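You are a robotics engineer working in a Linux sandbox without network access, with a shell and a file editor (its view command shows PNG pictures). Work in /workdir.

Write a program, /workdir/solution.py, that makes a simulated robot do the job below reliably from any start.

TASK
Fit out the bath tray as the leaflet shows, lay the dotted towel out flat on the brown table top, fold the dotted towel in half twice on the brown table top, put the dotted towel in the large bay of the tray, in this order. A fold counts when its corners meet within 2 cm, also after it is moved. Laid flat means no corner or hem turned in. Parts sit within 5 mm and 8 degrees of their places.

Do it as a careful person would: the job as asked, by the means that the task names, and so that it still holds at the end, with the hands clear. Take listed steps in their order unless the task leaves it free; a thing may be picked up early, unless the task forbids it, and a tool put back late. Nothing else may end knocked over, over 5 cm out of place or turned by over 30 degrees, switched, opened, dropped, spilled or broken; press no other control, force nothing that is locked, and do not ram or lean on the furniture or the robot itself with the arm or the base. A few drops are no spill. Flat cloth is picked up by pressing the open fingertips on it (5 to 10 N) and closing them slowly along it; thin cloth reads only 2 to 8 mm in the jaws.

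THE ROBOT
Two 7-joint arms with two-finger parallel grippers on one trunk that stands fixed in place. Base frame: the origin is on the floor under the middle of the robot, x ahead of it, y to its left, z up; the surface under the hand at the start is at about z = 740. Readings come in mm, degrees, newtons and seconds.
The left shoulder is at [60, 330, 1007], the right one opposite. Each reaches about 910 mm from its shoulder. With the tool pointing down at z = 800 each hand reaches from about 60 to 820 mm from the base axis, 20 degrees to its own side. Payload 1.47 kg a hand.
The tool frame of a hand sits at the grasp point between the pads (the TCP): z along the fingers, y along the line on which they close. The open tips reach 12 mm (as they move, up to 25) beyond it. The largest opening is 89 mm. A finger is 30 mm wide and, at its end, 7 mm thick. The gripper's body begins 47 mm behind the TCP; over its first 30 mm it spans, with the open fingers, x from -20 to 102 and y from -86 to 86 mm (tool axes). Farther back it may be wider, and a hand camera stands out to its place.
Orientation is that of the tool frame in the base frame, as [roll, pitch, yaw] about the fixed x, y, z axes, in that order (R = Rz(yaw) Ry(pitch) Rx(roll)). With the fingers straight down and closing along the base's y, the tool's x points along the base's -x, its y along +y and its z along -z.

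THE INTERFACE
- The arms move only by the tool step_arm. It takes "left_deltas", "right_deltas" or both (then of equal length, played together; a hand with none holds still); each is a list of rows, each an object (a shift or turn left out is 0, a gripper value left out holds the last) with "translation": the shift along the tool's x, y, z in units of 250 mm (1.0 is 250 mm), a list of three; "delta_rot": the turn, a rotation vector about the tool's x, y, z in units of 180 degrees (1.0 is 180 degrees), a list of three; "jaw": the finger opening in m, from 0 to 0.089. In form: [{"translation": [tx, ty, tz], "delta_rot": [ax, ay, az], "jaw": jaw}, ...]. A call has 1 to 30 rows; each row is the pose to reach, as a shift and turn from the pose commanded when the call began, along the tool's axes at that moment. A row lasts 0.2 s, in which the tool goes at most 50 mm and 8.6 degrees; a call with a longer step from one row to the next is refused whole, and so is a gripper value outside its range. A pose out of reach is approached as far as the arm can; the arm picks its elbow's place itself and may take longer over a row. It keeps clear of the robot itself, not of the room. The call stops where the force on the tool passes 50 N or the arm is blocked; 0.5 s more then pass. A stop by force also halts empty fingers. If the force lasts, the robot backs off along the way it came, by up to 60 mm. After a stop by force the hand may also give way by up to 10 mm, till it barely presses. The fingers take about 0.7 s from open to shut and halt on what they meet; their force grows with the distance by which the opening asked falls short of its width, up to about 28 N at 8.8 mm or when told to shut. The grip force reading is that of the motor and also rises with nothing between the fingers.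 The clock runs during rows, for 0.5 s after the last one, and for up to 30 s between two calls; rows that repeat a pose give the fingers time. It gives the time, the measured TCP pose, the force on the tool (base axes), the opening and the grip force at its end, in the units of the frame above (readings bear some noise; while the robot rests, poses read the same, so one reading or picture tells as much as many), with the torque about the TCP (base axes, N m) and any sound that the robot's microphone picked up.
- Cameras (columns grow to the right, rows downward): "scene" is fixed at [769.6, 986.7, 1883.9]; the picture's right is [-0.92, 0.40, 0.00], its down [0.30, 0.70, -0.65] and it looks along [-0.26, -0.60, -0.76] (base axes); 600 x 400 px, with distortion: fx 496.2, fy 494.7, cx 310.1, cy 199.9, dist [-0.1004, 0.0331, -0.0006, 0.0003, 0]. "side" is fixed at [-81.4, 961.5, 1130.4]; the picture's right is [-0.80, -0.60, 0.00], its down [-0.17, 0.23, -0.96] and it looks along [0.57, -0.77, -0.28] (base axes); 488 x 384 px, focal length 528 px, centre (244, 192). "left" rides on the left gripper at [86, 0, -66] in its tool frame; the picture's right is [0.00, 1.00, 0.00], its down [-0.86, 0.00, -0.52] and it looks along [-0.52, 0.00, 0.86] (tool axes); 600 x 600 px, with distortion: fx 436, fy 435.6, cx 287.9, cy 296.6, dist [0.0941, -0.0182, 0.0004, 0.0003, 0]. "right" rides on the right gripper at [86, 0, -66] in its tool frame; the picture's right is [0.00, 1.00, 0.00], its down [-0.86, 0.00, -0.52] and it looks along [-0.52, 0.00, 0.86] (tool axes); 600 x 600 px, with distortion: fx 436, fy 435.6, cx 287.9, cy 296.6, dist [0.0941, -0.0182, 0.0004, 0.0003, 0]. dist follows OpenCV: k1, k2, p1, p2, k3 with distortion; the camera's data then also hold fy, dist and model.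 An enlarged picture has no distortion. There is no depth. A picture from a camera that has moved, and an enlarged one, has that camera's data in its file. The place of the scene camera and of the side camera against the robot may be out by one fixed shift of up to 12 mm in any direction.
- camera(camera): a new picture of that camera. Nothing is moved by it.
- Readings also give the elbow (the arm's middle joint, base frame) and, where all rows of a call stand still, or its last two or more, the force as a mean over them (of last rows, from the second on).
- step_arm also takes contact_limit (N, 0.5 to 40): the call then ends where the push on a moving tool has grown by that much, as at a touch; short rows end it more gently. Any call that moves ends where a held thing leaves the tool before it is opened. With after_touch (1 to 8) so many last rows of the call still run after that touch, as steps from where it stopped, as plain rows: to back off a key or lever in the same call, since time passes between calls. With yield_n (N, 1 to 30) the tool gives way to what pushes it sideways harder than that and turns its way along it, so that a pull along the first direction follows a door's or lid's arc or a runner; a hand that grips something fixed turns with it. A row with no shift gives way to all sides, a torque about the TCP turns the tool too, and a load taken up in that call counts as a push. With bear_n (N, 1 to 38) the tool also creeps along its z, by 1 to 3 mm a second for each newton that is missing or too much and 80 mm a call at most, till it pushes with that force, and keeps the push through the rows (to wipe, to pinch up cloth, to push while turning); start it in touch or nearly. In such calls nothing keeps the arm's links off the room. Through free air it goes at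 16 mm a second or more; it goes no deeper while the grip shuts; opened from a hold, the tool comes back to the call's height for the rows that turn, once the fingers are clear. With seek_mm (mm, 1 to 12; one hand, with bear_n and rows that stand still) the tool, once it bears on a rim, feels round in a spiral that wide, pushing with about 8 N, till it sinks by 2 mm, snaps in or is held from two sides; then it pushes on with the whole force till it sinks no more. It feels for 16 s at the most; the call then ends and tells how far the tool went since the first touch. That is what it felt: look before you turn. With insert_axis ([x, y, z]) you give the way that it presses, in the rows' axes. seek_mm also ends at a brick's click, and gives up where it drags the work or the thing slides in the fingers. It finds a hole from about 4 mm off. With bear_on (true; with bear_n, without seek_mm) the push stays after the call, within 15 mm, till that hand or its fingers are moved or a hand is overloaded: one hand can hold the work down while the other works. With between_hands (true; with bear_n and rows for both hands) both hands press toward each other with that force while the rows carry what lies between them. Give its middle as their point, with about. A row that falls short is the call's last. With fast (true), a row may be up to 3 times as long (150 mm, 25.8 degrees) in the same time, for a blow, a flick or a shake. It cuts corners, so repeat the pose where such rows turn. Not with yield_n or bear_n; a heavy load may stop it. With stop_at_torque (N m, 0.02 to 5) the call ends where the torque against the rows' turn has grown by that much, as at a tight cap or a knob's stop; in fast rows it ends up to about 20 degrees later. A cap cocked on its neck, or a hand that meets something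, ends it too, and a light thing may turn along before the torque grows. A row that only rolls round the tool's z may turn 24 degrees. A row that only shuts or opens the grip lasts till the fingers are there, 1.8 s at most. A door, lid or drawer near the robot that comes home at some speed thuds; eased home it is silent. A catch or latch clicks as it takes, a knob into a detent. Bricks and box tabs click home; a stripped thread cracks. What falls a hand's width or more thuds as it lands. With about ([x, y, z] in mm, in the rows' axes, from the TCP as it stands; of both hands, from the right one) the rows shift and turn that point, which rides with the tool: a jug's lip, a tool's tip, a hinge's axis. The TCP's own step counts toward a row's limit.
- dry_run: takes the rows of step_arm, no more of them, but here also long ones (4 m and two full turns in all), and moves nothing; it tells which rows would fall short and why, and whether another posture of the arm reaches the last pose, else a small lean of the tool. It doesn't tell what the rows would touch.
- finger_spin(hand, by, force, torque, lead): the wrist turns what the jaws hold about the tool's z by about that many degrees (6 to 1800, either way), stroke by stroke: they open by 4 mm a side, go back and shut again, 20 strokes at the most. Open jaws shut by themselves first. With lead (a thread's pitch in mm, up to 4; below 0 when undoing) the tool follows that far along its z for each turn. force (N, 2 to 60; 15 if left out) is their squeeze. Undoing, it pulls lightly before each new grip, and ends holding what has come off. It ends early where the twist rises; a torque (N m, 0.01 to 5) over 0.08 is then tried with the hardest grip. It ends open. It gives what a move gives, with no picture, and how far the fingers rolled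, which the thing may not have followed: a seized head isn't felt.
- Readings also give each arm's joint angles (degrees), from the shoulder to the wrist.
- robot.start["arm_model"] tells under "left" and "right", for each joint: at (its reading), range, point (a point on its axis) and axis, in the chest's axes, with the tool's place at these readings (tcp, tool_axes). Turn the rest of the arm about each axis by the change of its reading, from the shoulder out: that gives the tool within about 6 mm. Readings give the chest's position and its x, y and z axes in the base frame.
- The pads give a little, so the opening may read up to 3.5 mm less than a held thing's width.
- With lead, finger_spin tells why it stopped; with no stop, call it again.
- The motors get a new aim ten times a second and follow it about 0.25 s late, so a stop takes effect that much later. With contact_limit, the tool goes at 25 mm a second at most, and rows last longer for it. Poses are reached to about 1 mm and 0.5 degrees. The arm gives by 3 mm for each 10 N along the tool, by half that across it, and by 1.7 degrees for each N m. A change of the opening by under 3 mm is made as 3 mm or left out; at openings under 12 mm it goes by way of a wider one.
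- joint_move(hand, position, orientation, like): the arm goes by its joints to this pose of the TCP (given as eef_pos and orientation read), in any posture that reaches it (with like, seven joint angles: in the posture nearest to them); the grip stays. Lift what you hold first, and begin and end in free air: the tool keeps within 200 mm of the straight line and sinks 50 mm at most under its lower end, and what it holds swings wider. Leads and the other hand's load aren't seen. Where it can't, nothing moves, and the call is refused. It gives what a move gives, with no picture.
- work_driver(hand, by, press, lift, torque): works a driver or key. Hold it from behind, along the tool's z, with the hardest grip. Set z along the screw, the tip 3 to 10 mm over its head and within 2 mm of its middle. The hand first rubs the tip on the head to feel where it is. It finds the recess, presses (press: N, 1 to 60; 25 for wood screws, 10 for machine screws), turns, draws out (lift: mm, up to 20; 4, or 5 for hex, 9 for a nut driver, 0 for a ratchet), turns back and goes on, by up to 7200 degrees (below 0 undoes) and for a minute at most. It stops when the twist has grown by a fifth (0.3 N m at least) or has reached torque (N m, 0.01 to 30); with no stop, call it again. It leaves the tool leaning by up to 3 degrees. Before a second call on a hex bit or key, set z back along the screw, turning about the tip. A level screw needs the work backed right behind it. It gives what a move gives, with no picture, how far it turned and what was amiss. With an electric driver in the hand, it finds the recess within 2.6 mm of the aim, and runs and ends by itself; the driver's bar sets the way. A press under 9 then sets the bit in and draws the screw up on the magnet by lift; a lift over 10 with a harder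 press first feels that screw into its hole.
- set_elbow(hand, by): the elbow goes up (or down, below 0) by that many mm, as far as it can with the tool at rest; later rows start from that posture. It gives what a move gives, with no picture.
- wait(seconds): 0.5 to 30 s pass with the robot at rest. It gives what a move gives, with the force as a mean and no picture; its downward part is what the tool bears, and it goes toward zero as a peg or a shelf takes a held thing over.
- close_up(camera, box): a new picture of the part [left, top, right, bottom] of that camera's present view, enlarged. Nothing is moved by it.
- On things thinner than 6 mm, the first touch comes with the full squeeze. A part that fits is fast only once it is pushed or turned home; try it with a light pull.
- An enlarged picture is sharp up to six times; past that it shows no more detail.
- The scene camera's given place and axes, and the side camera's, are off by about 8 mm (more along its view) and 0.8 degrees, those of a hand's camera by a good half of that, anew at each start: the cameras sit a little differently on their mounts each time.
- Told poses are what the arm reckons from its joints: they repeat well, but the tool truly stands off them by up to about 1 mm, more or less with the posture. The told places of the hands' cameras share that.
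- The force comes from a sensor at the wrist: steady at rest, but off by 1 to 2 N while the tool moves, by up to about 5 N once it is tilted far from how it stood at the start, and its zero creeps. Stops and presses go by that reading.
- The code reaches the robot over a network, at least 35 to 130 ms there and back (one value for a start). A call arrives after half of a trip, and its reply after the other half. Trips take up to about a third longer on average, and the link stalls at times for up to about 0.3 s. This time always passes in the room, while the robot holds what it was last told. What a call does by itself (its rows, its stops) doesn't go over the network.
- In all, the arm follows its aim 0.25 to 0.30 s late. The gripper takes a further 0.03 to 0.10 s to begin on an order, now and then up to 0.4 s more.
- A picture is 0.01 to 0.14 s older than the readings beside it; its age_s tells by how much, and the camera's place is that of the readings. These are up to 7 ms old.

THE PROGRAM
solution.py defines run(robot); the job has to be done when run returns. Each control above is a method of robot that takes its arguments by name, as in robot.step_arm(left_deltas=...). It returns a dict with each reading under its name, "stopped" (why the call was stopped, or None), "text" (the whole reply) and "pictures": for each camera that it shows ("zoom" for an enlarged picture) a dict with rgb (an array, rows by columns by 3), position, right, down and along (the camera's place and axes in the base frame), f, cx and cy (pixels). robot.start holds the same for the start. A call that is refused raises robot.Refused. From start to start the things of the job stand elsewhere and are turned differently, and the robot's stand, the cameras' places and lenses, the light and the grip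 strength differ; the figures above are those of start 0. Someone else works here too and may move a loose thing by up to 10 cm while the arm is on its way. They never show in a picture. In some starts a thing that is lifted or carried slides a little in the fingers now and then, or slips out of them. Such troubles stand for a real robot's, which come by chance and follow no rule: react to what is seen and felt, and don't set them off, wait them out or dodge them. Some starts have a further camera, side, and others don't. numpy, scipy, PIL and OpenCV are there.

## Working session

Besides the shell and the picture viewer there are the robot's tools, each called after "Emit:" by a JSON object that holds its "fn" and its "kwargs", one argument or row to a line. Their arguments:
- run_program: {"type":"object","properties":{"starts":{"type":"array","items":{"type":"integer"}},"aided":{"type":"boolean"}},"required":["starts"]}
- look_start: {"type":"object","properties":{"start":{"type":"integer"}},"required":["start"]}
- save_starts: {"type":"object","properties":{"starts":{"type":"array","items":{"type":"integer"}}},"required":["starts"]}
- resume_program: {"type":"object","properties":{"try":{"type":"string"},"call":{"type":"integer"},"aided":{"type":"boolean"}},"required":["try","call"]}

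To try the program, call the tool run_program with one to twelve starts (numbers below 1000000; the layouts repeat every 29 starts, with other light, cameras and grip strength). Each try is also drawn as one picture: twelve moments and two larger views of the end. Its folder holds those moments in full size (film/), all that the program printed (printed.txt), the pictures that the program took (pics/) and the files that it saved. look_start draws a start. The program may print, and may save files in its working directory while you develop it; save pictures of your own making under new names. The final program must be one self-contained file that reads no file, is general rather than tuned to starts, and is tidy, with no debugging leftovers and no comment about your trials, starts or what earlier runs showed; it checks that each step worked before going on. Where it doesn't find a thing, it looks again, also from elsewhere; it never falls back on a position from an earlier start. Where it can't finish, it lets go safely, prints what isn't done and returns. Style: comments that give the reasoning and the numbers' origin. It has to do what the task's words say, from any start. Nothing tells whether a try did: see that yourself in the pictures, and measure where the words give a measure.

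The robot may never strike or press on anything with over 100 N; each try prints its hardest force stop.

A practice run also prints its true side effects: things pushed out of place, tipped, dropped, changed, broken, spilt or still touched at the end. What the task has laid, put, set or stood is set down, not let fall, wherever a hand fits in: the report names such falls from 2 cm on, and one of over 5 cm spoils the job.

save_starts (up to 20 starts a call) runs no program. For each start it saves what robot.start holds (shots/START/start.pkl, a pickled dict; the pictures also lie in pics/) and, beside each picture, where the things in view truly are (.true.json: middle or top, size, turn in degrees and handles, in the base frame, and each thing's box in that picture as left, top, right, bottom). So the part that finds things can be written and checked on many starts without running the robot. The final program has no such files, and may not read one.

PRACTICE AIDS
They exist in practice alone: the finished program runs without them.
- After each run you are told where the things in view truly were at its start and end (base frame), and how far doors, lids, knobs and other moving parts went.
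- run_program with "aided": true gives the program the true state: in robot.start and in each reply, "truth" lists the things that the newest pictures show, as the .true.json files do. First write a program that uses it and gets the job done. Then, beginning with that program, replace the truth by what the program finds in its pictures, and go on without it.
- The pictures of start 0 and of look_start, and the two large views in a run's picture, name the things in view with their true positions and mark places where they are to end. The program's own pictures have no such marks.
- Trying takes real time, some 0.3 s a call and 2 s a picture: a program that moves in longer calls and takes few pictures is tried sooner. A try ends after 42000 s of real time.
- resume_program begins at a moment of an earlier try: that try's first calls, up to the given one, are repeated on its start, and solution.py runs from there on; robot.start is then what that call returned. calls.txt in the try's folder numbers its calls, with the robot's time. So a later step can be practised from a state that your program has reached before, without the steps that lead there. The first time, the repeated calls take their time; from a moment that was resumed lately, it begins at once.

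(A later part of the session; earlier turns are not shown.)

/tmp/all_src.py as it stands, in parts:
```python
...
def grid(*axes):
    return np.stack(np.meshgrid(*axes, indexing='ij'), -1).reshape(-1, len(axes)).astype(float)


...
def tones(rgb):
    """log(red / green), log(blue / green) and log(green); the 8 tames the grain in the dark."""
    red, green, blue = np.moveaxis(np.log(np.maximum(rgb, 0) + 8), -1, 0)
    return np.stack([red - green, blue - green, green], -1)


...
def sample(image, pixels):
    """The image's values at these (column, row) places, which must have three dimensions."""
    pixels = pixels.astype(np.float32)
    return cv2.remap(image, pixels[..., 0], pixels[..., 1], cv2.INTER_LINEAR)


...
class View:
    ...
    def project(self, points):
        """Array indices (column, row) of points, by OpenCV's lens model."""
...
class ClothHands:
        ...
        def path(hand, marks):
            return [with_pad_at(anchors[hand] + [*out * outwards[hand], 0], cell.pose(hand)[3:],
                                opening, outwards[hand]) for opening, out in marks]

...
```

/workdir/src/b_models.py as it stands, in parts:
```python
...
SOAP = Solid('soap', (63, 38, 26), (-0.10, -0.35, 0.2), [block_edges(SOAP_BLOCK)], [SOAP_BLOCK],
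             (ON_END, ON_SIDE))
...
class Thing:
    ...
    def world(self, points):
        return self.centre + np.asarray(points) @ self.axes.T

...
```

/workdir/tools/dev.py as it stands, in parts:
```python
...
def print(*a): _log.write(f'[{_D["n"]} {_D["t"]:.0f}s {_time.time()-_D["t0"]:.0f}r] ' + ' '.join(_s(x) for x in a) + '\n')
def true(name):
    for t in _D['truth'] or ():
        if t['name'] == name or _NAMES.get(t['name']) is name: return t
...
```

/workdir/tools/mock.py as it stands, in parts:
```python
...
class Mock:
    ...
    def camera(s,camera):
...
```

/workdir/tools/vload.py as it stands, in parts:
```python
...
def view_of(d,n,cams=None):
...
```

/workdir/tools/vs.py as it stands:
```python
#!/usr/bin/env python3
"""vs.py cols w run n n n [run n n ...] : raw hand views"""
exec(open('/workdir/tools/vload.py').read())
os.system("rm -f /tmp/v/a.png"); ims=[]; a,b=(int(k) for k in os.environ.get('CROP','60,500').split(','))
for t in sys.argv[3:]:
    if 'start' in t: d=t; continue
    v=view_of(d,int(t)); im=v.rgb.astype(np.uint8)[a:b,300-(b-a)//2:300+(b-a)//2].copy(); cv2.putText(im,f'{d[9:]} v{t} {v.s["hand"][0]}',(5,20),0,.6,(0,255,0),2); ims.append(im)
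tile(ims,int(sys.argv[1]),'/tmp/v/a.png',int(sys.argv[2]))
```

```bash
cd /workdir && awk -F'[][ ]' '$2>=158 && $2<=171' runs/047_start274/log.txt | cut -c1-230; echo; awk -F'[][ ]' '$2>=46 && $2<=62' runs/047_start293/log.txt | cut -c1-230; grep -A8 surveyed runs/047_start293/log.txt | cut -c1-200
```

```text
[158 346s 574r]   . step_ r14 [514.5,120.5,806.4,-135.0,-0.1,-0.1] F[0.6,-0.1,0.0] w61.9 g0 q[15,53,44,80,-38,63,20]
[159 346s 575r]   look right view39
[159 346s 575r]   recheck True <orange bottle [512.9,118.8,785.0] y0.0 t0.0 s0.66> true[515.0,120.0,785.0] y105.0 t0
[160 348s 576r]   . step_ r1 [514.5,120.5,806.7,-135.3,-0.1,-0.1] F[0.4,0.0,0.3] w31.3 g20 q[15,53,44,80,-38,63,20]
[161 349s 577r]   . step_ r1 [514.4,120.9,829.6,-135.3,-0.1,-0.1] F[0.6,-0.3,0.1] w30.9 g3 q[15,51,45,79,-37,65,20]
[161 349s 577r]   . load off [0.2,-0.4,22.9] tilt 1
[161 349s 577r] > insert <orange bottle [669.1,-341.4,791.0] y-44.7 t0.0 s-1.00> bottle stand
[162 355s 585r]   . step_ r23 [661.7,-405.8,890.2,-180.1,-0.1,0.3] F[0.7,0.0,-0.6] w29.9 g20 q[-36,36,37,88,-23,64,6]
[162 355s 585r]   . load off [-0.3,0.4,22.5] tilt 1
[163 355s 586r]   look right view40
[163 355s 586r]   confirm view40 <bottle stand [619.8,-340.3,771.0] y0.3 t0.0 s0.99> shift [-0.9,1.3,-0.0] true[622.0,-341.0,771.0] y0.0 t0
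[164 357s 588r]   . step_ r2 [667.9,-342.1,882.1,-179.8,0.0,-0.1] F[1.1,-0.1,-0.5] w29.9 g20 q[-31,37,39,88,-25,64,14]
[164 357s 588r]   . load off [0.5,-0.2,22.4] tilt 2
[165 362s 593r]   . step_ r24 [668.6,-339.9,835.8,-180.2,0.1,-0.2] F[0.8,0.0,0.4] w29.9 g20 q[-29,40,36,90,-27,58,16]
[165 362s 593r]   . load off [0.7,-0.1,23.1] tilt 1
[165 362s 593r]   . stopped: stopped in row 21 (right hand): the force on the tool changed by as much as was asked; the
[165 362s 593r]   lowered to 14.1
[166 379s 617r]   . step_ r3 [669.3,-339.9,836.4,-180.5,0.1,-0.0] F[0.7,0.3,2.9] w29.2 g20 q[-28,40,35,90,-25,58,15]
[166 379s 617r]   . load off [1.0,-0.9,23.7] tilt 0
[166 379s 617r]   seek: bow: [269.0, -407.0, 1204.1] right joints allow a turn about the tool's z of: [200.0, -210.0] the right tool went since the first touch: [0.7, 0.2, 0.7] chest position: [-0.2, -0.1, 1007.1] chest axes: [[1.
[167 380s 618r]   . step_ r6 [669.2,-340.4,836.4,-179.5,-0.5,0.1] F[0.5,-0.2,1.2] w29.2 g20 q[-28,40,35,89,-25,59,14]
[167 380s 618r]   . load off [0.6,-0.3,23.7] tilt 0
[167 380s 618r]   . stopped: stopped in row 3 (right hand): the force on the tool changed by as much as was asked; the 
[167 380s 618r]   lowered to 14.7
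[167 380s 618r] Trying again: the orange bottle does not go in.
[167 380s 618r] > recover
[168 382s 620r]   . step_ r1 [668.8,-339.5,836.4,-179.5,-0.4,-0.0] F[0.7,-1.2,2.3] w29.2 g20 q[-28,40,35,90,-25,59,14]
[168 382s 620r]   . load off [0.9,-0.5,23.7] tilt 0
[168 382s 620r] > set_down right <orange bottle [483.9,-210.0,785.0] y-44.2 t0.0 s-1.00>
[169 386s 626r]   . step_ r12 [483.7,-208.5,845.2,-179.6,0.2,0.1] F[1.0,-1.2,0.5] w20.7 g20 q[-31,7,47,133,-8,42,21]
[169 386s 626r]   . load off [5.5,-0.4,31.5] tilt 5
[169 386s 626r]   . stopped: stopped in row 12 (right hand): the force on the tool passed its limit at 136 N (the readi
[169 386s 626r] Trying again: the move was stopped: stopped in row 12 (right hand): the force on the tool passed its limit at 136 N (the readings are from after the stop); the commanded pose is now the measured one.
[169 386s 626r] > recover
[170 386s 627r]   . step_ r1 [484.7,-208.4,845.2,-179.6,0.2,0.2] F[0.9,-0.8,-0.6] w20.7 g20 q[-31,7,47,133,-8,42,21]
[170 386s 627r]   . load off [5.5,-1.2,31.5] tilt 5
[170 386s 627r] > set_down right <orange bottle [483.9,-210.0,785.0] y-44.3 t0.0 s-1.00>
[171 387s 628r]   . step_ r1 [489.8,-207.5,843.5,-179.5,1.1,-0.3] F[-5.1,-2.2,29.6] w20.7 g20 q[-30,8,47,132,-10,41,23]
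[171 387s 628r]   . load off [1.6,-0.8,30.8] tilt 0
[171 387s 628r] Trying again: the right hand fell short.
[171 387s 628r] > recover

[46 132s 357r]   . step_ r2 [444.2,87.0,830.3,-182.2,-0.1,-0.3] F[-0.1,0.5,0.6] w82.0 g0 q[16,33,37,102,-24,53,65]
[47 135s 358r]   . step_ r9 [443.7,88.1,788.5,-182.7,0.0,0.2] F[-0.1,0.4,0.2] w82.0 g0 q[18,37,34,104,-27,48,68]
[48 135s 359r]   look right view15
[48 135s 360r]   recheck True <bottle stand [441.1,89.3,765.0] y-2.2 t0.0 s0.67> true[451.0,90.0,765.0] y180.0 t0
[49 137s 361r]   . step_ r1 [444.1,88.3,789.1,-182.7,0.1,0.2] F[0.4,0.6,0.3] w52.0 g28 q[18,37,34,104,-27,48,68]
[50 138s 363r]   . step_ r1 [443.6,87.6,810.2,-182.7,0.0,0.2] F[-0.6,0.1,-0.4] w52.0 g28 q[17,35,35,103,-25,50,66]
[50 138s 363r]   . load off [6.7,0.4,0.1] tilt 0
[50 138s 363r] > insert <bottle stand [574.0,-245.3,771.0] y-2.5 t0.0 s-1.00> tray
[51 141s 367r]   . step_ r13 [562.8,-308.8,862.0,-182.3,0.1,-0.2] F[0.1,0.4,0.4] w52.0 g28 q[-26,16,30,118,-10,49,12]
[51 141s 367r]   . load off [6.5,-0.1,-0.1] tilt 0
[52 141s 368r]   look right view16
[52 141s 368r]   confirm view16 <bottle stand [560.8,-311.0,839.5] y-5.4 t1.3 s0.81> shift [-1.7,-2.1,1.6] true[569.0,-309.0,838.0] y177.0 t0
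[52 141s 369r]   confirm view16 <bottle stand [560.0,-309.2,834.5] y-4.8 t0.6 s0.51> shift [-2.6,-0.3,0.6] true[569.0,-309.0,838.0] y177.0 t0
[52 141s 369r]   confirm view16 <bottle stand [561.0,-311.4,829.7] y-4.9 t0.9 s0.48> shift [-1.5,-2.5,-0.2] true[569.0,-309.0,838.0] y177.0 t0
[52 141s 369r]   confirm view16 <bottle stand [561.0,-306.6,826.2] y-4.8 t1.0 s0.44> shift [-1.5,2.3,0.3] true[569.0,-309.0,838.0] y177.0 t0
[52 141s 369r]   confirm view16 <bottle stand [560.3,-306.8,821.8] y-2.5 t0.5 s0.37> shift [-2.2,2.1,-0.1] true[569.0,-309.0,838.0] y177.0 t0
[52 141s 370r]   confirm view16 <tray [517.5,-349.6,761.0] y-2.1 t0.0 s1.13> shift [-4.8,1.5,-0.0] true[525.0,-350.0,761.0] y0.0 t0
[53 144s 373r]   . step_ r2 [571.1,-242.1,849.1,-179.1,-0.9,0.9] F[0.5,0.0,-0.4] w52.0 g28 q[-19,21,31,114,-12,50,17]
[53 144s 373r]   . load off [6.6,0.4,-0.1] tilt 1
[54 147s 376r]   . step_ r18 [571.8,-240.6,831.5,-179.2,-0.3,0.7] F[0.2,0.7,-0.3] w52.0 g27 q[-18,22,30,115,-14,46,19]
[54 147s 376r]   . load off [6.7,-0.2,-0.6] tilt 1
[54 147s 376r]   . stopped: stopped in row 10 (right hand): the force on the tool changed by as much as was asked; the
[54 147s 376r]   lowered to 26.2
[55 164s 399r]   . step_ r3 [570.2,-241.2,813.1,-178.0,-0.1,0.7] F[-0.2,0.2,2.4] w51.6 g28 q[-17,24,28,116,-15,43,18]
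[55 164s 399r]   . load off [9.2,0.4,-3.0] tilt 12
[55 164s 399r]   seek:  [221.2, -354.1, 1256.1] right joints allow a turn about the tool's z of: [170.0, -220.0] the right tool went since the first touch: [-1.2, -0.4, -17.9] chest position: [-0.0, -0.0, 1006.8] chest axes: [[1.0
[56 165s 401r]   . step_ r3 [571.3,-240.6,808.4,-179.6,-0.9,0.6] F[0.3,0.1,0.6] w51.6 g27 q[-16,25,28,115,-15,44,20]
[56 165s 401r]   . load off [10.3,-0.3,-4.8] tilt 14
[56 165s 401r]   . stopped: stopped in row 3 (right hand): the force on the tool changed by as much as was asked; the 
[56 165s 401r]   lowered to 3.1
[57 166s 401r]   . step_ r1 [571.1,-241.6,808.4,-180.1,-1.3,0.8] F[-0.2,0.2,0.3] w67.6 g0 q[-16,25,28,115,-15,45,20]
[57 166s 401r]   . load off [10.7,-0.3,-4.9] tilt 15
[58 168s 402r]   . step_ r3 [571.6,-241.1,874.7,-180.1,-1.3,0.8] F[-0.1,0.4,0.0] w67.6 g0 q[-18,18,30,112,-10,54,17]
[59 169s 403r]   . step_ r3 [597.5,-293.9,978.0,-194.9,0.1,0.1] F[-0.2,0.1,-0.1] w88.4 g0 q[-20,14,26,99,-6,68,23]
[60 169s 404r]   look right view17
[60 169s 405r]   confirm view17 <tray [520.9,-350.5,761.0] y-2.9 t0.0 s1.27> shift [-1.4,0.7,-0.0] true[529.0,-350.0,761.0] y1.0 t0
[60 169s 405r]   recheck True <tray [522.3,-351.1,761.0] y-2.5 t0.0 s-1.00> true[529.0,-350.0,761.0] y1.0 t0
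[60 169s 405r]   confirm view17 <bottle stand [583.7,-256.3,771.0] y-2.0 t0.0 s0.43> shift [9.7,-11.1,0.0] true[581.0,-241.0,789.0] y180.0 t15
[61 172s 408r]   . step_ r7 [562.5,-333.6,979.4,-244.9,-0.2,-0.1] F[-0.2,0.7,0.1] w88.4 g0 q[-19,6,20,108,-2,66,66]
[62 172s 409r]   look right view18
[62 172s 409r]   confirm view18 <tray [521.7,-353.6,761.0] y-2.6 t0.0 s1.05> shift [-0.6,-2.5,0.0] true[529.0,-350.0,761.0] y1.0 t0
[62 172s 409r]   recheck True <tray [522.3,-351.1,761.0] y-2.5 t0.0 s-1.00> true[529.0,-350.0,761.0] y1.0 t0
[62 172s 409r]   confirm view18 <bottle stand [573.1,-246.8,771.0] y-2.1 t0.0 s0.35> shift [-0.9,-1.5,0.0] true[581.0,-241.0,789.0] y180.0 t15
[62 172s 410r] SEATED <bottle stand [574.0,-245.3,771.0] y-2.5 t0.0 s-1.00> true[581.0,-241.0,789.0] y180.0 t15
[62 172s 411r] > pick left <green bottle [438.3,327.6,785.0] y0.0 t0.0 s-1.00> [438.3,327.6,806.6,165.0,0.0,0.0]
[28 74s 300r] surveyed {left:[-2.8,2.0,-0.3,-0.1,0.7,-0.5],right:[1.7,6.2,7.4,0.6,-0.9,2.3]} edge 344.8 leaflet [[753.4,-390.2],[698.1,30.2]] 
      <tray [522.3,-351.1,761.0] y-2.5 t0.0 s-1.00> true[525.0,-350.0,761.0] y0.0 t0 
      <soap [668.3,406.3,753.0] y25.7 t0.0 s-1.00> true[670.0,406.0,753.0] y206.0 t0 
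      <soap dish [577.2,185.5,765.0] y20.2 t0.0 s-1.00> true[579.0,184.0,765.0] y200.0 t0 
      <green bottle [438.3,327.6,785.0] y0.0 t0.0 s-1.00> true[439.0,326.0,785.0] y256.0 t0 
      <orange bottle [575.5,271.4,785.0] y0.0 t0.0 s-1.00> true[577.0,270.0,785.0] y95.0 t0 
      <white bottle [596.5,371.3,785.0] y0.0 t0.0 s-1.00> true[598.0,370.0,785.0] y191.0 t0 
      <bottle stand [369.7,368.5,765.0] y-90.3 t0.0 s-1.00> true[371.0,367.0,765.0] y90.0 t0
[28 74s 307r] > pick left <bottle stand [369.7,368.5,765.0] y-90.3 t0.0 s-1.00> [369.8,392.5,781.3,89.7,0.0,-0.0]
```

```bash
cd /workdir && awk -F'[][ ]' '$2>=15 && $2<=33' runs/047_start272/log.txt | grep -v "step_\|confirm view" | cut -c1-220 | head -40; awk -F'[][ ]' '$2==28' runs/047_start293/log.txt | grep "confirm view.* <tray" | cut -c14-110;  awk -F'[][ ]' '$2==15' runs/047_start293/log.txt | grep "<tray" | cut -c14-110; cat src/d_scene.py | head -80
```

```text
[15 20s 20r]   look left view5
[15 20s 47r]   matches soap [<soap [580.5,482.0,753.0] y-27.0 t0.0 s0.51>] true[579.0,482.0,753.0] y153.0 t0
[15 20s 88r]   matches soap dish [<soap dish [673.3,414.0,765.0] y86.7 t0.0 s0.97>,<soap dish [680.6,417.8,765.0] y86.6 t0.0 s0.95>,<soap dish [679.8,410.6,765.0] y87.1 t0.0 s0.54>] true[682.0,416.0,765.0] y267.0 t0
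[15 20s 95r]   matches green bottle [<green bottle [481.1,422.3,785.0] y0.0 t0.0 s0.91>,<green bottle [479.2,424.5,785.0] y0.0 t0.0 s0.86>,<green bottle [489.7,426.0,785.0] y0.0 t0.0 s0.73>] true[485.0,423.0,785.0] y232.
[15 20s 98r]   matches orange bottle [<orange bottle [776.8,292.5,785.0] y0.0 t0.0 s0.67>,<orange bottle [778.0,299.0,785.0] y0.0 t0.0 s0.66>] true[782.0,295.0,785.0] y194.0 t0
[15 20s 107r]   matches white bottle [<white bottle [758.5,150.4,785.0] y0.0 t0.0 s0.74>] true[763.0,149.0,785.0] y124.0 t0
[15 20s 133r]   matches bottle stand [<bottle stand [619.5,208.1,765.0] y40.3 t0.0 s0.50>,<bottle stand [626.3,205.0,765.0] y41.4 t0.0 s0.47>,<bottle stand [623.3,212.2,765.0] y39.9 t0.0 s0.34>] true[627.0,204.0,765.0] y
[17 45s 149r]   look left view6
[19 48s 152r]   look left view7
[21 52s 156r]   look left view8
[23 60s 174r]   . joint l0 [379.8,539.2,1019.8,222.2,-0.1,-0.2] F[0.0,-0.3,0.3] w88.9 g0 q[-32,-18,-1,127,0,72,9]
[25 66s 180r]   look right view9
[27 68s 183r]   look right view10
[29 71s 186r]   look right view11
[31 95s 323r]   look right view12
[33 98s 326r]   look right view13
   confirm view0 <tray [531.6,-360.1,746.6] y-0.2 t0.4 s1.08> shift [7.6,-8.8,-0.4] true[525.0,-3
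   confirm view0 <tray [529.6,-357.0,753.9] y-0.2 t0.5 s1.16> shift [5.5,-5.7,-0.1] true[525.0,-3
   confirm view0 <tray [525.5,-352.4,766.8] y-0.2 t0.2 s1.29> shift [1.5,-1.2,5.8] true[525.0,-35
   confirm view0 <tray [525.5,-352.4,766.8] y-0.2 t0.3 s1.29> shift [1.5,-1.2,-1.2] true[525.0,-3
   confirm view0 <tray [526.6,-353.0,770.3] y0.2 t1.5 s1.13> shift [2.6,-1.8,-4.7] true[525.0,-35
   confirm view9 <tray [547.6,-345.6,747.3] y-0.2 t0.6 s0.89> shift [23.6,5.6,0.3] true[525.0,-35
   confirm view9 <tray [540.3,-345.7,750.3] y-0.3 t1.1 s0.92> shift [16.3,5.5,-3.7] true[525.0,-3
   confirm view9 <tray [528.9,-346.4,764.1] y-0.3 t1.3 s1.09> shift [4.8,4.8,3.1] true[525.0,-350
   confirm view9 <tray [522.4,-346.0,765.5] y0.1 t0.9 s1.13> shift [-1.6,5.2,-2.5] true[525.0,-35
   confirm view9 <tray [511.3,-336.7,777.0] y-0.3 t0.6 s0.87> shift [-12.7,14.5,2.0] true[525.0,-
   confirm view10 <tray [539.8,-353.7,746.2] y0.0 t0.6 s0.74> shift [15.8,-2.5,-0.8] true[525.0,-
   confirm view10 <tray [518.4,-351.8,751.9] y-0.2 t0.8 s0.72> shift [-5.6,-0.6,-2.1] true[525.0,
   confirm view10 <tray [524.6,-351.1,762.0] y0.7 t1.0 s0.90> shift [0.6,0.1,1.0] true[525.0,-350
   confirm view10 <tray [532.5,-339.4,770.7] y-0.1 t0.6 s1.01> shift [8.5,11.8,2.7] true[525.0,-3
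   confirm view10 <tray [538.4,-336.5,776.2] y-0.4 t0.4 s0.91> shift [14.4,14.7,1.2] true[525.0,-
   confirm view11 <tray [500.7,-346.1,746.9] y-0.2 t0.6 s0.74> shift [-23.4,5.1,-0.1] true[525.0,
   confirm view11 <tray [507.9,-346.8,749.7] y0.2 t0.9 s0.80> shift [-16.1,4.4,-4.3] true[525.0,-
   confirm view11 <tray [526.6,-352.9,766.2] y-0.1 t0.2 s1.20> shift [2.6,-1.7,5.2] true[525.0,-3
   confirm view11 <tray [526.6,-352.9,766.1] y-0.1 t0.2 s1.20> shift [2.6,-1.7,-1.9] true[525.0,-
   confirm view11 <tray [539.6,-356.3,775.3] y0.1 t0.3 s0.90> shift [15.6,-5.1,0.3] true[525.0,-3
  confirm view0 <tray [525.5,-352.4,766.8] y-0.2 t0.3 s1.29> shift [0.9,0.6,5.8] true[525.0,-350.


# True matches score about 0.6 by their edges and as much again by their tint. The stand has no
# tint of its own, and a white label hides part of the two coloured bottles'.
PASS_MARKS = {STAND: 0.4, GREEN: 0.56, ORANGE: 0.56}


def is_sure(thing, strictness=1.0):
    return thing is not None and thing.score > strictness * PASS_MARKS.get(thing.shape, 0.72)


def best_of(things):
    return max(filter(None, things), key=lambda thing: thing.score, default=None)


def confirm(view, guess, radius, covers=(), freedom=RESTING, least=0.6):
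    """Measure a thing that is about where it is thought to be."""
    thing = search(view, guess, radius, 4 if guess.period else 0, covers=covers)
    return measure(view, thing, covers, freedom, least)


def seek(view, guess, reach, covers):
    """The best match for a part that rests like the guess, within `reach` of it in x and y."""
    low = np.maximum(guess.centre[:2] - reach, view.eye[:2] - 380)
    high = np.minimum(guess.centre[:2] + reach, view.eye[:2] + 380)
    if (high - low).min() < 130:
        return None

    def near(xy, radius, step):
        there = guess.moved(at_height(xy - guess.centre[:2], 0))
        return search(view, there, radius, guess.period / 2, step, covers)

    found = []
    if guess.shape.tint is None:
        found.append(near((low + high) / 2, (high - low) / 2, 1.6))
    else:
        plan = Plan(view, low, high, guess.centre[2], 2, covers)
        tinted = plan.likeness(guess.shape.tint) * ~dotted_ground(plan)
        patches = blur(tinted, 4) - 0.8 * blur(tinted, 20)      # of a part's size, not a wall's
        for _ in range(4):
            _, peak, _, spot = cv2.minMaxLoc(patches)
            if peak > 0.12:
                found.append(near(plan.xy[spot[::-1]], 45, 1.3))
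                cv2.circle(patches, spot, 25, 0, -1)
    return best_of(confirm(view, thing, 6, covers, least=0.9) for thing in found)


def dots_of(plan):
    """Mask of the towel's navy dots: round, some 6.5 across, and set in white."""
    red = plan.tones[..., 0] + plan.tones[..., 2]
    ground = cv2.morphologyEx(red.astype(np.float32), cv2.MORPH_CLOSE, disc(5.5 / plan.step))
    dark = ((ground - red > 0.55) & (ground > -0.3) & plan.seen).astype(np.uint8)
    count, labels, stats, _ = cv2.connectedComponentsWithStats(dark, connectivity=4)
    cells = np.maximum(stats[:, cv2.CC_STAT_AREA], 1)
    blueness = np.bincount(labels.ravel(), (plan.tones[..., 1] - plan.tones[..., 0]).ravel(), count)
    good = (cells * plan.step ** 2 > 6) & (cells * plan.step ** 2 < 160) & (blueness / cells > 0.5)
    return good[labels] & (dark > 0)


def dotted_ground(plan):
    """Where dots lie thick, as only on the towel: they cover a sixth of it."""
    return blur(dots_of(plan), 9 / plan.step) > 0.06


def find_leaflet(views, low, high, covers):
    """Points on the leaflet, a 420 wide board that leans back from a foot plate 193 deep.

    It is found by its lower edge: a step from dark to pale of just that length, with paper
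    behind it and the redder table in front of it and beside it.
    """
    step, half = 3.0, 90
    field = 0
    for view in views:
        plan = Plan(view, low - half * step, high + half * step, TABLE + 2, step, covers)
        blue = plan.tones[..., 1] + plan.tones[..., 2]
        pale = np.clip((blue - blur(blue, 4)) / 0.2, -1, 1)
        paper = np.clip((-0.08 - blur(plan.tones[..., 0], 1)) / 0.04, -1, 1)
        seen = plan.seen & ~dotted_ground(plan) & ((plan.xy > low) & (plan.xy < high)).all(-1)
        field = field + np.dstack([pale, paper, seen]) * seen[..., None]
    field = (field[..., :2] / np.maximum(field[..., 2:], 1)).astype(np.float32)
```

```bash
cd /workdir && cat src/c_vision.py && cat tools/vload.py
```

```text
# ---------------------------------------------------------------------------------------------
# Pictures
# ---------------------------------------------------------------------------------------------

LENS = np.array([86.0, 0.0, -66.0])     # the hand camera's place in the tool's axes


def tones(rgb):
    """log(red / green), log(blue / green) and log(green); the 8 tames the grain in the dark."""
    red, green, blue = np.moveaxis(np.log(np.maximum(rgb, 0) + 8), -1, 0)
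    return np.stack([red - green, blue - green, green], -1)


def blur(image, sigma):
    return cv2.GaussianBlur(image.astype(np.float32), (0, 0), sigma)


def disc(radius):
    width = 2 * int(round(radius)) + 1
    return cv2.getStructuringElement(cv2.MORPH_ELLIPSE, (width, width))


def fill_hull(mask, pixels, value):
    hull = cv2.convexHull(np.clip(np.round(pixels), -5000, 5000).astype(np.int32))
    cv2.fillConvexPoly(mask, hull, value)


def sample(image, pixels):
    """The image's values at these (column, row) places, which must have three dimensions."""
    pixels = pixels.astype(np.float32)
    return cv2.remap(image, pixels[..., 0], pixels[..., 1], cv2.INTER_LINEAR)


class Camera:
    """What is learnt about one hand's camera as the job goes on."""

    def __init__(self):
        self.mount = np.zeros(6)    # shift and turn from its told place, in its own axes
        self.table_tones = None


class View:
    """One hand-camera picture, with the hand's own fingers masked out."""

    def __init__(self, picture, camera, place, axes, opening):
        self.picture, self.camera = picture, camera
        self.rgb = picture['rgb'].astype(np.float32)
        self.told_axes = np.array([picture['right'], picture['down'], picture['along']]).T
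        self.open_sight = np.zeros(self.rgb.shape[:2], np.uint8)
        self.open_sight[3:-25, 3:-3] = 255      # the palm may show in the lowest rows
        tip = tip_length(opening)
        finger = np.vstack([grid((-18, 18), (-2, 11), [tip + 3]),
                            grid((-20, 20), (-2, 42), [tip - 62])]) + [0, opening / 2, 0]
        for side in (-1, 1):
            fill_hull(self.open_sight, self.project(place + finger * [1, side, 1] @ axes.T), 0)

    @property
    def eye(self):
        return self.picture['position'] + self.told_axes @ self.camera.mount[:3]

    def project(self, points):
        """Array indices (column, row) of points, by OpenCV's lens model."""
        lens = self.picture
        seen = (points - self.eye) @ (self.told_axes @ turn(self.camera.mount[3:]))
        x, y = np.moveaxis(seen[..., :2] / np.maximum(seen[..., 2:], 1), -1, 0)
        k1, k2, p1, p2 = lens.get('dist', [0] * 5)[:4]
        r2 = np.minimum(x * x + y * y, 2)   # farther out the polynomial would fold back
        gain = 1 + k1 * r2 + k2 * r2 * r2 + 2 * (p1 * y + p2 * x)
        return np.stack([lens['f'] * (x * gain + p2 * r2) + lens['cx'],
                         lens.get('fy', lens['f']) * (y * gain + p1 * r2) + lens['cy']], -1) - 0.5

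    def sight(self, covers=()):
        """The part of the picture that neither the fingers nor these point clouds hide."""
        mask = self.open_sight.copy()
        for points in covers:
            fill_hull(mask, self.project(points), 0)
        return cv2.erode(mask, disc(3))

    def pixel_size(self, point):
        return norm(point - self.eye) / self.picture['f']


class Plan:
    """A view redrawn from straight above, true to scale at height z; columns run along x."""

    def __init__(self, view, low, high, z, step, covers=()):
        self.view, self.low, self.z, self.step = view, np.array(low[:2], float), z, step
        x, y = np.meshgrid(np.arange(low[0], high[0], step), np.arange(low[1], high[1], step))
        self.xy = np.stack([x, y], -1)
        pixels = view.project(at_height(self.xy, z))
        coarser = step / view.pixel_size(at_height(view.eye, z))
        self.rgb = sample(blur(view.rgb, 0.35 * coarser) if coarser > 1.5 else view.rgb, pixels)
        self.seen = sample(view.sight(covers), pixels) == 255
        self.tones = tones(self.rgb) - view.camera.table_tones

    def likeness(self, tint):
        """From 0 to 1; the purer a tint, the more it varies with shade and gloss."""
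        spread = 0.05 + 0.3 * norm(tint[:2])
        hue = np.exp(-0.5 * (norm(self.tones[..., :2] - tint[:2]) / spread) ** 2)
        return hue * np.clip((self.tones[..., 2] - tint[2]) / 0.2, 0, 1) * self.seen

    def edge_field(self):
        """Cosine and sine of twice each edge's normal, fading out below 3 % of contrast a cell.

        Faint edges count nearly as much as stark ones: the stand is as brown as the table.
        """
        logs = blur(np.log(self.rgb + 8), 0.7)
        dy, dx = np.gradient(logs, axis=(0, 1))
        xx, yy, xy = (dx * dx).mean(-1), (dy * dy).mean(-1), (dx * dy).mean(-1)
        weight = self.seen / (xx + yy + 0.03 ** 2)
        return blur(np.stack([(xx - yy) * weight, 2 * xy * weight], -1), 0.7)

    def cast(self, points):
        """Where points at other heights appear on this plan, as (column, row)."""
        eye = self.view.eye
        shadows = eye + (points - eye) * ((self.z - eye[2]) / (points[..., 2:] - eye[2]))
        return (shadows[..., :2] - self.low) / self.step


# ---------------------------------------------------------------------------------------------
# Finding and measuring rigid things
# ---------------------------------------------------------------------------------------------

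def visible_edges(view, thing, face_only=False):
    """The edge samples in sight; if asked, only those near the height at which most of them lie."""
    edges = thing.shape.edges_from(thing.local(view.eye))
    heights = thing.world(edges[:, :3])[:, 2]
    if face_only:
        alike = abs(heights - heights[:, None]) < 6
        return edges[alike[(abs(heights - heights[:, None]) < 2).sum(1).argmax()]]
    return edges[heights > thing.skin[:, 2].min() + thing.sunk - 0.1]


def search(view, guess, radius, swing, step=None, covers=()):
    """The best match of edges and tint within `radius` (in x and y) and `swing` of the guess.

    Only a level face keeps its look over a long way, so a wide search uses nothing else.
    """
    wide = np.max(radius) > 60
    shape = guess.shape
    step = step or max(view.pixel_size(guess.centre), 0.7)
    span = norm(guess.skin[:, :2] - guess.centre[:2]).max()
    face = guess.world(visible_edges(view, guess, True)[:, :3])
    z = np.median(face[:, 2]) if wide else guess.centre[2]
    slant = norm((guess.centre - view.eye)[:2]) / (view.eye[2] - guess.skin[:, 2].max())
    smear = 0 if wide else min(abs(slant) + 0.3, 2) * np.ptp(guess.skin[:, 2]) * 0.6
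    half = int((span + 8 + smear) / step)
    margin = np.add(radius, (half + 0.5) * step)
    plan = Plan(view, guess.centre[:2] - margin, guess.centre[:2] + margin, z, step, covers)
    tinted = (plan.likeness(shape.tint) - 0.4) * plan.seen if shape.tint else 0 * plan.seen
    field = np.dstack([plan.edge_field(), tinted]).astype(np.float32)
    corner = (guess.centre[:2] - plan.low) / step - half
    # Turns so fine that the thing's ends are never more than about a cell and a half out.
    turns = np.linspace(-swing, swing, 2 * int(np.ceil(np.radians(swing) * span / step / 3)) + 1)
    best = guess.moved(0)
    for spin in turns:
        trial = guess.moved(0, UP * spin)
        edges = visible_edges(view, trial, wide)
        cells = plan.cast(trial.world(edges[:, :3])) - corner
        runs = plan.cast(trial.world(edges[:, :3] + edges[:, 3:])) - corner - cells
        stamp = np.zeros((2 * half + 1, 2 * half + 1, 3), np.float32)
        columns, rows = np.clip(np.round(cells).astype(int), 0, 2 * half).T
        np.add.at(stamp, (rows, columns), at_height(-toward(2 * angle_of(runs.T)), 0) / len(rows))
        body = np.zeros(stamp.shape[:2], np.uint8)
        blocks = [plan.cast(trial.world(grid(*block.T))) - corner for block in shape.blocks]
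        for outline in blocks if blocks and not wide else [cells]:
            fill_hull(body, outline, 1)
        stamp[..., 2] = body / max(body.sum(), 1)
        _, score, _, spot = cv2.minMaxLoc(cv2.matchTemplate(field, stamp, cv2.TM_CCORR))
        if score > best.score:
            best = trial.moved(at_height((spot - corner) * step, 0))
            best.score = score
    return best


class Sighting:
    """Where a thing's edges really lie in a view, each sought within `reach` mm of its place."""

    def __init__(self, view, thing, reach, covers=()):
        self.view, self.thing = view, thing
        # Feet are blurred by their shadow, so a sharp top face is measured alone.
        edges = visible_edges(view, thing, thing.shape in (STAND, DISH) and thing.is_upright)
        points = thing.world(edges[:, :3])
        pixels = view.project(points)
        runs = unit(view.project(thing.world(edges[:, :3] + edges[:, 3:])) - pixels)
        normals = runs[:, ::-1] * [1, -1]
        span = max(reach / view.pixel_size(thing.centre), 2.0)
        steps = np.arange(-span - 1.5, span + 1.6, 0.5)
        probes = pixels[:, None] + steps[:, None] * normals[:, None]
        profile = np.mean([sample(view.rgb, probes + k * runs[:, None]) for k in range(-3, 4)], 0)
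        contrast = (profile[:, 4:] - profile[:, :-4]) / (profile.mean(1, keepdims=True) + 8)
        contrast, steps = norm(contrast) / np.sqrt(3), steps[2:-2]
        peak = (contrast * np.exp(-0.5 * (steps / span) ** 2))[:, 1:-1].argmax(1) + 1
        before, top, after = (contrast[np.arange(len(peak)), peak + k] for k in (-1, 0, 1))
        fine = (after - before) / np.maximum(2 * top - before - after, 1e-6) / 4
        in_sight = sample(view.sight(covers), pixels[None])[0] == 255
        good = in_sight & (top > 0.04) & (abs(fine) < 0.7)
        self.share_in_sight = in_sight.mean()
        self.points, self.normals = edges[good, :3], normals[good]
        self.pixels = (pixels + (steps[peak] + fine)[:, None] * normals)[good]

    def misses(self, thing):
        """How many pixels each edge would be off if the thing stood so."""
        return ((self.view.project(thing.world(self.points)) - self.pixels) * self.normals).sum(1)


RESTING = (30, 30, 1e-3, 1e-3, 1e-3, 10)    # how far x, y, z and the three turns may be out
STILL = (1, 1, 1e-3, 1e-3, 1e-3, 0.5)       # for what is known well and partly hidden
FLOATING = (30, 30, 10, 1, 1, 10)           # as things seem to a camera not yet calibrated


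def adjust(sightings, things, freedom=RESTING, camera=None, slack=0.7):
    """Fit the things, and a camera's mount if given, to all sightings at once."""
    mount_spread = np.array([4, 4, 7, 0.4, 0.4, 0.4])       # from the robot's description

    def placed(values):
        changes = values[6:].reshape(-1, 6) * freedom
        return {thing.shape: thing.moved(change[:3], change[3:] * bool(thing.period))
                for thing, change in zip(things, changes)}

    def errors(values):
        if camera:
            camera.mount = values[:6] * mount_spread
        trial = placed(values)
        misses = np.concatenate([each.misses(trial[each.thing.shape]) for each in sightings])
        # An edge more than `slack` pixels off is most likely another edge, and counts ever less.
        return np.concatenate([np.sign(misses) * np.sqrt(np.log1p((misses / slack) ** 2)), values])

    start = np.zeros(6 + 6 * len(things))
    if camera:
        start[:6] = camera.mount / mount_spread
    values = least_squares(errors, start, x_scale='jac', max_nfev=20).x
    errors(values)
    return list(placed(values).values())


def measure(view, thing, covers, freedom, least):
    """Refine a close guess, and score the part of it that is in sight.

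    With less than the share `least` in sight, the rest counts against it.
    """
    for reach in (2.0, 1.0):
        sighting = Sighting(view, thing, reach, covers)
        thing, = adjust([sighting], [thing], freedom)
    score = search(view, thing, 1, 0, covers=covers).score
    thing.score = score / max(sighting.share_in_sight, least)
    return thing
import pickle,glob,time,sys,os
src=''.join(open(f).read() for f in sorted(glob.glob('/workdir/src/[a-y]_*.py')))
open('/tmp/all_src.py','w').write(src)
exec(compile(src,'/tmp/all_src.py','exec'))
from PIL import Image
NAMES={'bottle stand':STAND,'blue soap dish':DISH,'yuzu soap':SOAP,'small body wash bottle':GREEN,'small conditioner bottle':PLAIN,'small shampoo bottle':ORANGE,'cypress bath tray':TRAY}
def true_things(truth):
    return {NAMES[t['name']]:Thing(NAMES[t['name']],t['centre'],turn(UP*(t['yaw']+90))) for t in truth if t['name'] in NAMES}
def load(d):
    S=[s for s in pickle.load(open(d+'/shots.pkl','rb')) if any(s['pic'].get('dist',[0]))]
    cams={h:Camera() for h in SIDE}; V=[]; T={}; raw={}
    for s in S:
        v=View(s['pic'],cams[s['hand']],s['pos'],s['rot'],s['w']); v.tag=s['tag']; V.append(v)
        if v.camera.table_tones is None: v.camera.table_tones=np.median(tones(v.rgb[:360]).reshape(-1,3),0)
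        T.update(true_things(s['truth'])); raw.update({t['name']:t for t in s['truth']})
    return V,T,raw
def draw(view,things,scale=1):
    im=cv2.resize(view.rgb.astype(np.uint8),None,fx=scale,fy=scale,interpolation=cv2.INTER_CUBIC)
    cs,_=cv2.findContours(view.open_sight,cv2.RETR_LIST,cv2.CHAIN_APPROX_NONE)
    cv2.drawContours(im,[c*scale for c in cs],-1,(255,0,255),1)
    for t in things:
        for p in view.project(t.world(visible_edges(view,t)[:,:3])):
            cv2.circle(im,tuple(int(round(k)) for k in (p+.5)*scale-.5),1,(255,0,0),-1)
    return im
def tile(ims,cols,f,w=None):
    if w: ims=[cv2.resize(i,(w,w*i.shape[0]//i.shape[1]),interpolation=cv2.INTER_AREA) for i in ims]
    H=max(i.shape[0] for i in ims); W=max(i.shape[1] for i in ims)
    ims=[np.pad(i,((0,H-i.shape[0]),(0,W-i.shape[1]),(0,0))) for i in ims]
    while len(ims)%cols: ims.append(ims[0]*0)
    Image.fromarray(np.vstack([np.hstack(ims[k:k+cols]) for k in range(0,len(ims),cols)])).save(f)
BY={k.name:k for k in NAMES.values()}
def view_of(d,n,cams=None):
    s=pickle.load(open(f'/workdir/runs/{d}/views/{n}.pkl','rb'))
    pic=dict(s['pic']); pic['rgb']=cv2.imdecode(pic['rgb'],1)
    if cams is None: c=Camera(); c.mount=s['mount']
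    else: c=cams[s['hand']]
    c.table_tones=s['tones']
    v=View(pic,c,s['pos'],s['rot'],s['w']); v.s=s; v.number=n
    v.things={BY[k]:Thing(BY[k],*t) for k,t in s['things'].items()}
    v.true=true_things(s['truth'] or []); v.raw={t['name']:t for t in s['truth'] or []}
    v.loads={h:Thing(BY[t[0]],s['pos']+s['rot']@t[1],s['rot']@t[2]) for h,t in s['loads'].items() if h==s['hand']}
    return v
np.set_printoptions(precision=2,suppress=True,linewidth=200)
def cell_of(run):
    """a Cell (without a robot) with the state saved by that run"""
    s=pickle.load(open(f'/workdir/runs/{run}/state.pkl','rb')); by={k.name:k for k in NAMES.values()}
    class R: start={}
    c=Cell(R()); c.things={by[n]:Thing(by[n],*v) for n,v in s['things'].items()}; c.leaflet,c.heap,c.table_edge=s['leaflet'],s['heap'],s['edge']
    for h,(m,t) in s['cams'].items(): c.cameras[h].mount,c.cameras[h].table_tones=m,t
    back,side=c.table_edge+700,c.things[TRAY].centre[1]-370
    c.walls=np.vstack([grid([back],np.arange(side,800,40),range(740,1400,40)),grid(np.arange(100,back,40),[side],range(740,1400,40))])
    return c
```

```bash
cd /workdir && CROP=0,600 python3 tools/vs.py 3 420 047_start272 2 3 4 12 13 14
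```

```text
(no output)
```

View /tmp/v/a.png

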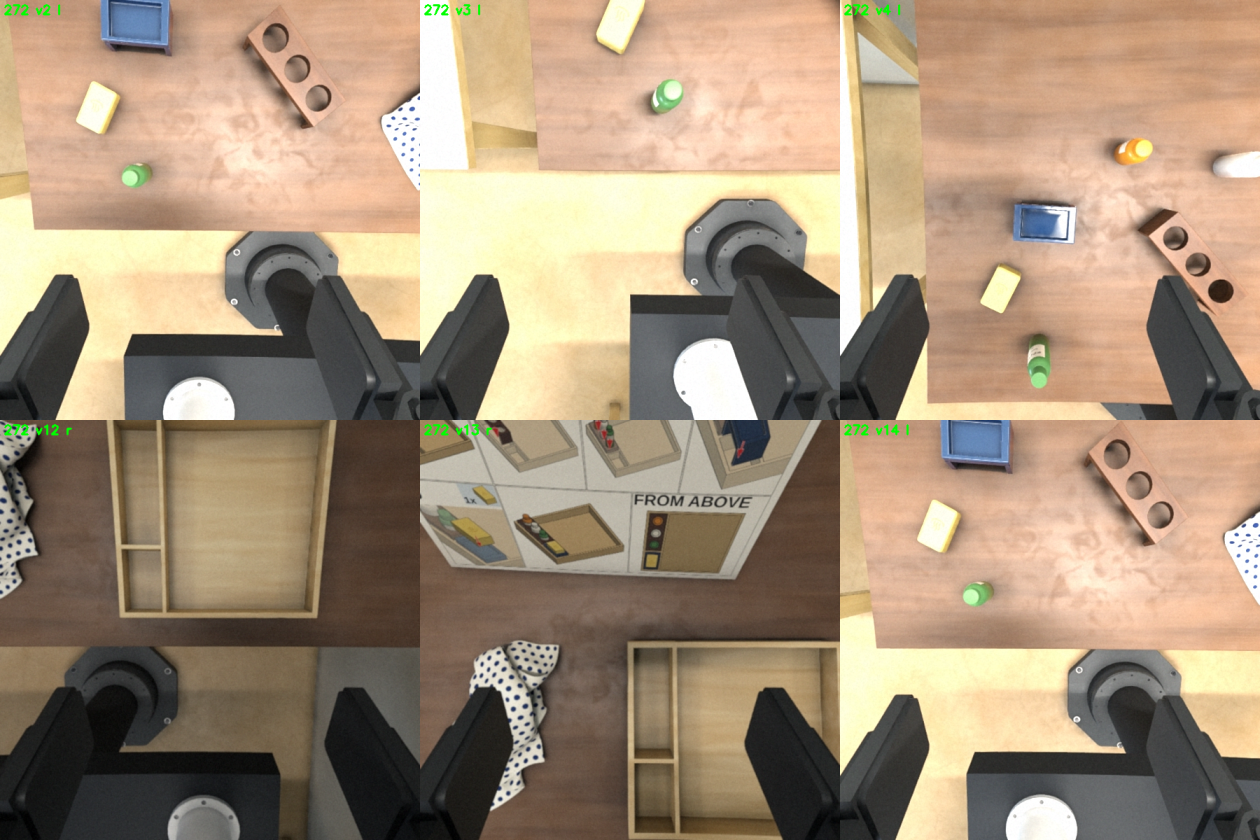

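```bash
cd /workdir && grep -n "tint\|^SOAP\|^DISH\|^GREEN\|^ORANGE\|^PLAIN" src/b_models.py | cut -c1-200; cat > /tmp/t1.py <<'EOF'
exec(open('/workdir/tools/vload.py').read())
import glob,os
rows=[]
for run in sorted(glob.glob('/workdir/runs/04[7]_start*')+glob.glob('/workdir/runs/03[568]_start*')):
    r=os.path.basename(run)
    for n in (2,4):
        try: v=view_of(r,n)
        except Exception as e: continue
        if SOAP not in v.true: continue
        t=v.true[SOAP]; px=v.project(t.world(grid((-15,0,15),(-8,0,8),[13])))
        if px.min()<5 or px.max()>570: continue
        rgb=sample(v.rgb,px[None])[0].mean(0)
        tt=v.camera.table_tones
        tab=np.exp(tt[2]+np.array([tt[0],0,tt[1]]))-8
        rows.append((tab[1],r,n,tab.round(),rgb.round(),(tones(rgb)-tt).round(2)));break
for x in sorted(rows,key=lambda x:x[0]): print(*x[1:])
EOF
python3 /tmp/t1.py
```

```text
7:# pictures. A tint is log(red / green), log(blue / green) and the least log(green), all taken
45:    def __init__(self, name, size, tint, edges, blocks=(), rests=(), period=180):
46:        self.name, self.size, self.tint = name, np.array(size, float), tint
62:def bridge(name, length, plate, leg, rounding, tint, marks):
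68:    return Solid(name, (length, 52, 50), tint, [*map(block_edges, blocks), *marks], blocks,
80:    def __init__(self, name, tint):
81:        self.name, self.tint = name, tint
104:DISH = bridge('soap dish', 87, 14, 7, 1.2, (-0.40, 0.42, -1.5),
106:SOAP_BLOCK = ((-31.2, -18.7, -12), (31.2, 18.7, 12))    # a little small, for its rounded edges
107:SOAP = Solid('soap', (63, 38, 26), (-0.10, -0.35, 0.2), [block_edges(SOAP_BLOCK)], [SOAP_BLOCK],
109:GREEN = Bottle('green bottle', (-0.52, -0.19, -0.7))
110:PLAIN = Bottle('white bottle', WHITE)
111:ORANGE = Bottle('orange bottle', (0.18, -0.62, -0.4))
047_start277 4 [82. 59. 46.] [168. 140.  77.] [-0.12 -0.35  0.79]
035_start147 2 [77. 63. 52.] [204. 184. 108.] [-0.09 -0.34  1.  ]
038_start242 2 [93. 68. 51.] [217. 184. 103.] [-0.12 -0.29  0.93]
035_start154 2 [91. 70. 57.] [192. 167.  93.] [-0.1  -0.36  0.8 ]
038_start248 4 [90. 72. 58.] [194. 176. 100.] [-0.11 -0.34  0.83]
036_start204 2 [98. 73. 55.] [222. 189. 103.] [-0.12 -0.32  0.89]
047_start293 2 [96. 74. 59.] [206. 180. 101.] [-0.11 -0.35  0.83]
036_start200 2 [96. 77. 67.] [215. 194. 123.] [-0.1  -0.31  0.86]
036_start190 4 [110.  78.  59.] [219. 180.  97.] [-0.12 -0.33  0.78]
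038_start234 2 [111.  79.  61.] [248. 203. 111.] [-0.12 -0.33  0.88]
047_start283 4 [102.  80.  66.] [214. 189. 113.] [-0.1  -0.32  0.81]
038_start237 2 [108.  80.  61.] [236. 202. 114.] [-0.12 -0.29  0.86]
047_start287 2 [112.  81.  62.] [243. 205. 119.] [-0.13 -0.28  0.87]
047_start271 2 [107.  82.  67.] [251. 218. 132.] [-0.11 -0.29  0.92]
047_start288 2 [112.  83.  62.] [235. 202. 113.] [-0.13 -0.29  0.84]
035_start161 4 [113.  84.  66.] [237. 199. 112.] [-0.12 -0.33  0.82]
036_start224 2 [115.  84.  67.] [243. 206. 116.] [-0.13 -0.34  0.84]
036_start207 2 [109.  86.  72.] [232. 206. 123.] [-0.11 -0.34  0.83]
036_start220 4 [114.  87.  69.] [231. 198. 109.] [-0.11 -0.37  0.78]
035_start145 2 [116.  87.  70.] [245. 210. 123.] [-0.12 -0.31  0.83]
047_start292 2 [118.  90.  71.] [247. 216. 126.] [-0.13 -0.31  0.83]
047_start270 2 [112.  90.  73.] [236. 213. 122.] [-0.1  -0.34  0.81]
036_start198 2 [110.  91.  75.] [237. 219. 131.] [-0.09 -0.31  0.83]
038_start243 2 [134.  92.  66.] [255. 223. 116.] [-0.22 -0.31  0.84]
038_start232 2 [112.  94.  80.] [245. 229. 141.] [-0.1  -0.32  0.84]
038_start236 2 [114.  94.  77.] [219. 219. 139.] [-0.18 -0.25  0.8 ]
036_start183 2 [111.  95.  81.] [231. 220. 131.] [-0.1  -0.34  0.79]
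035_start167 4 [120.  96.  79.] [237. 212. 130.] [-0.1  -0.29  0.75]
035_start149 2 [128.  96.  75.] [254. 234. 137.] [-0.19 -0.29  0.84]
036_start184 2 [125.  97.  75.] [255. 254. 161.] [-0.24 -0.21  0.92]
035_start171 2 [136.  98.  72.] [249. 230. 142.] [-0.23 -0.18  0.81]
047_start290 2 [127.  98.  76.] [253. 229. 129.] [-0.14 -0.31  0.8 ]
035_start153 4 [125. 100.  87.] [255. 249. 158.] [-0.19 -0.31  0.87]
038_start246 2 [127. 101.  81.] [254. 251. 157.] [-0.2  -0.25  0.86]
038_start235 2 [119. 102.  85.] [221. 226. 141.] [-0.17 -0.28  0.76]
047_start295 2 [124. 107.  91.] [254. 247. 160.] [-0.12 -0.27  0.8 ]
036_start177 2 [140. 109.  87.] [216. 194. 115.] [-0.13 -0.29  0.55]
036_start176 2 [137. 110.  90.] [219. 205. 119.] [-0.14 -0.33  0.59]
035_start155 2 [144. 111.  90.] [254. 253. 176.] [-0.25 -0.16  0.79]
035_start148 2 [142. 116.  95.] [254. 253. 154.] [-0.19 -0.29  0.74]
038_start240 4 [160. 120.  97.] [253. 252. 154.] [-0.27 -0.27  0.71]
036_start174 2 [157. 121. 100.] [253. 253. 173.] [-0.25 -0.19  0.71]
047_start272 2 [213. 172. 144.] [254. 254. 235.] [-0.21  0.09  0.38]
```

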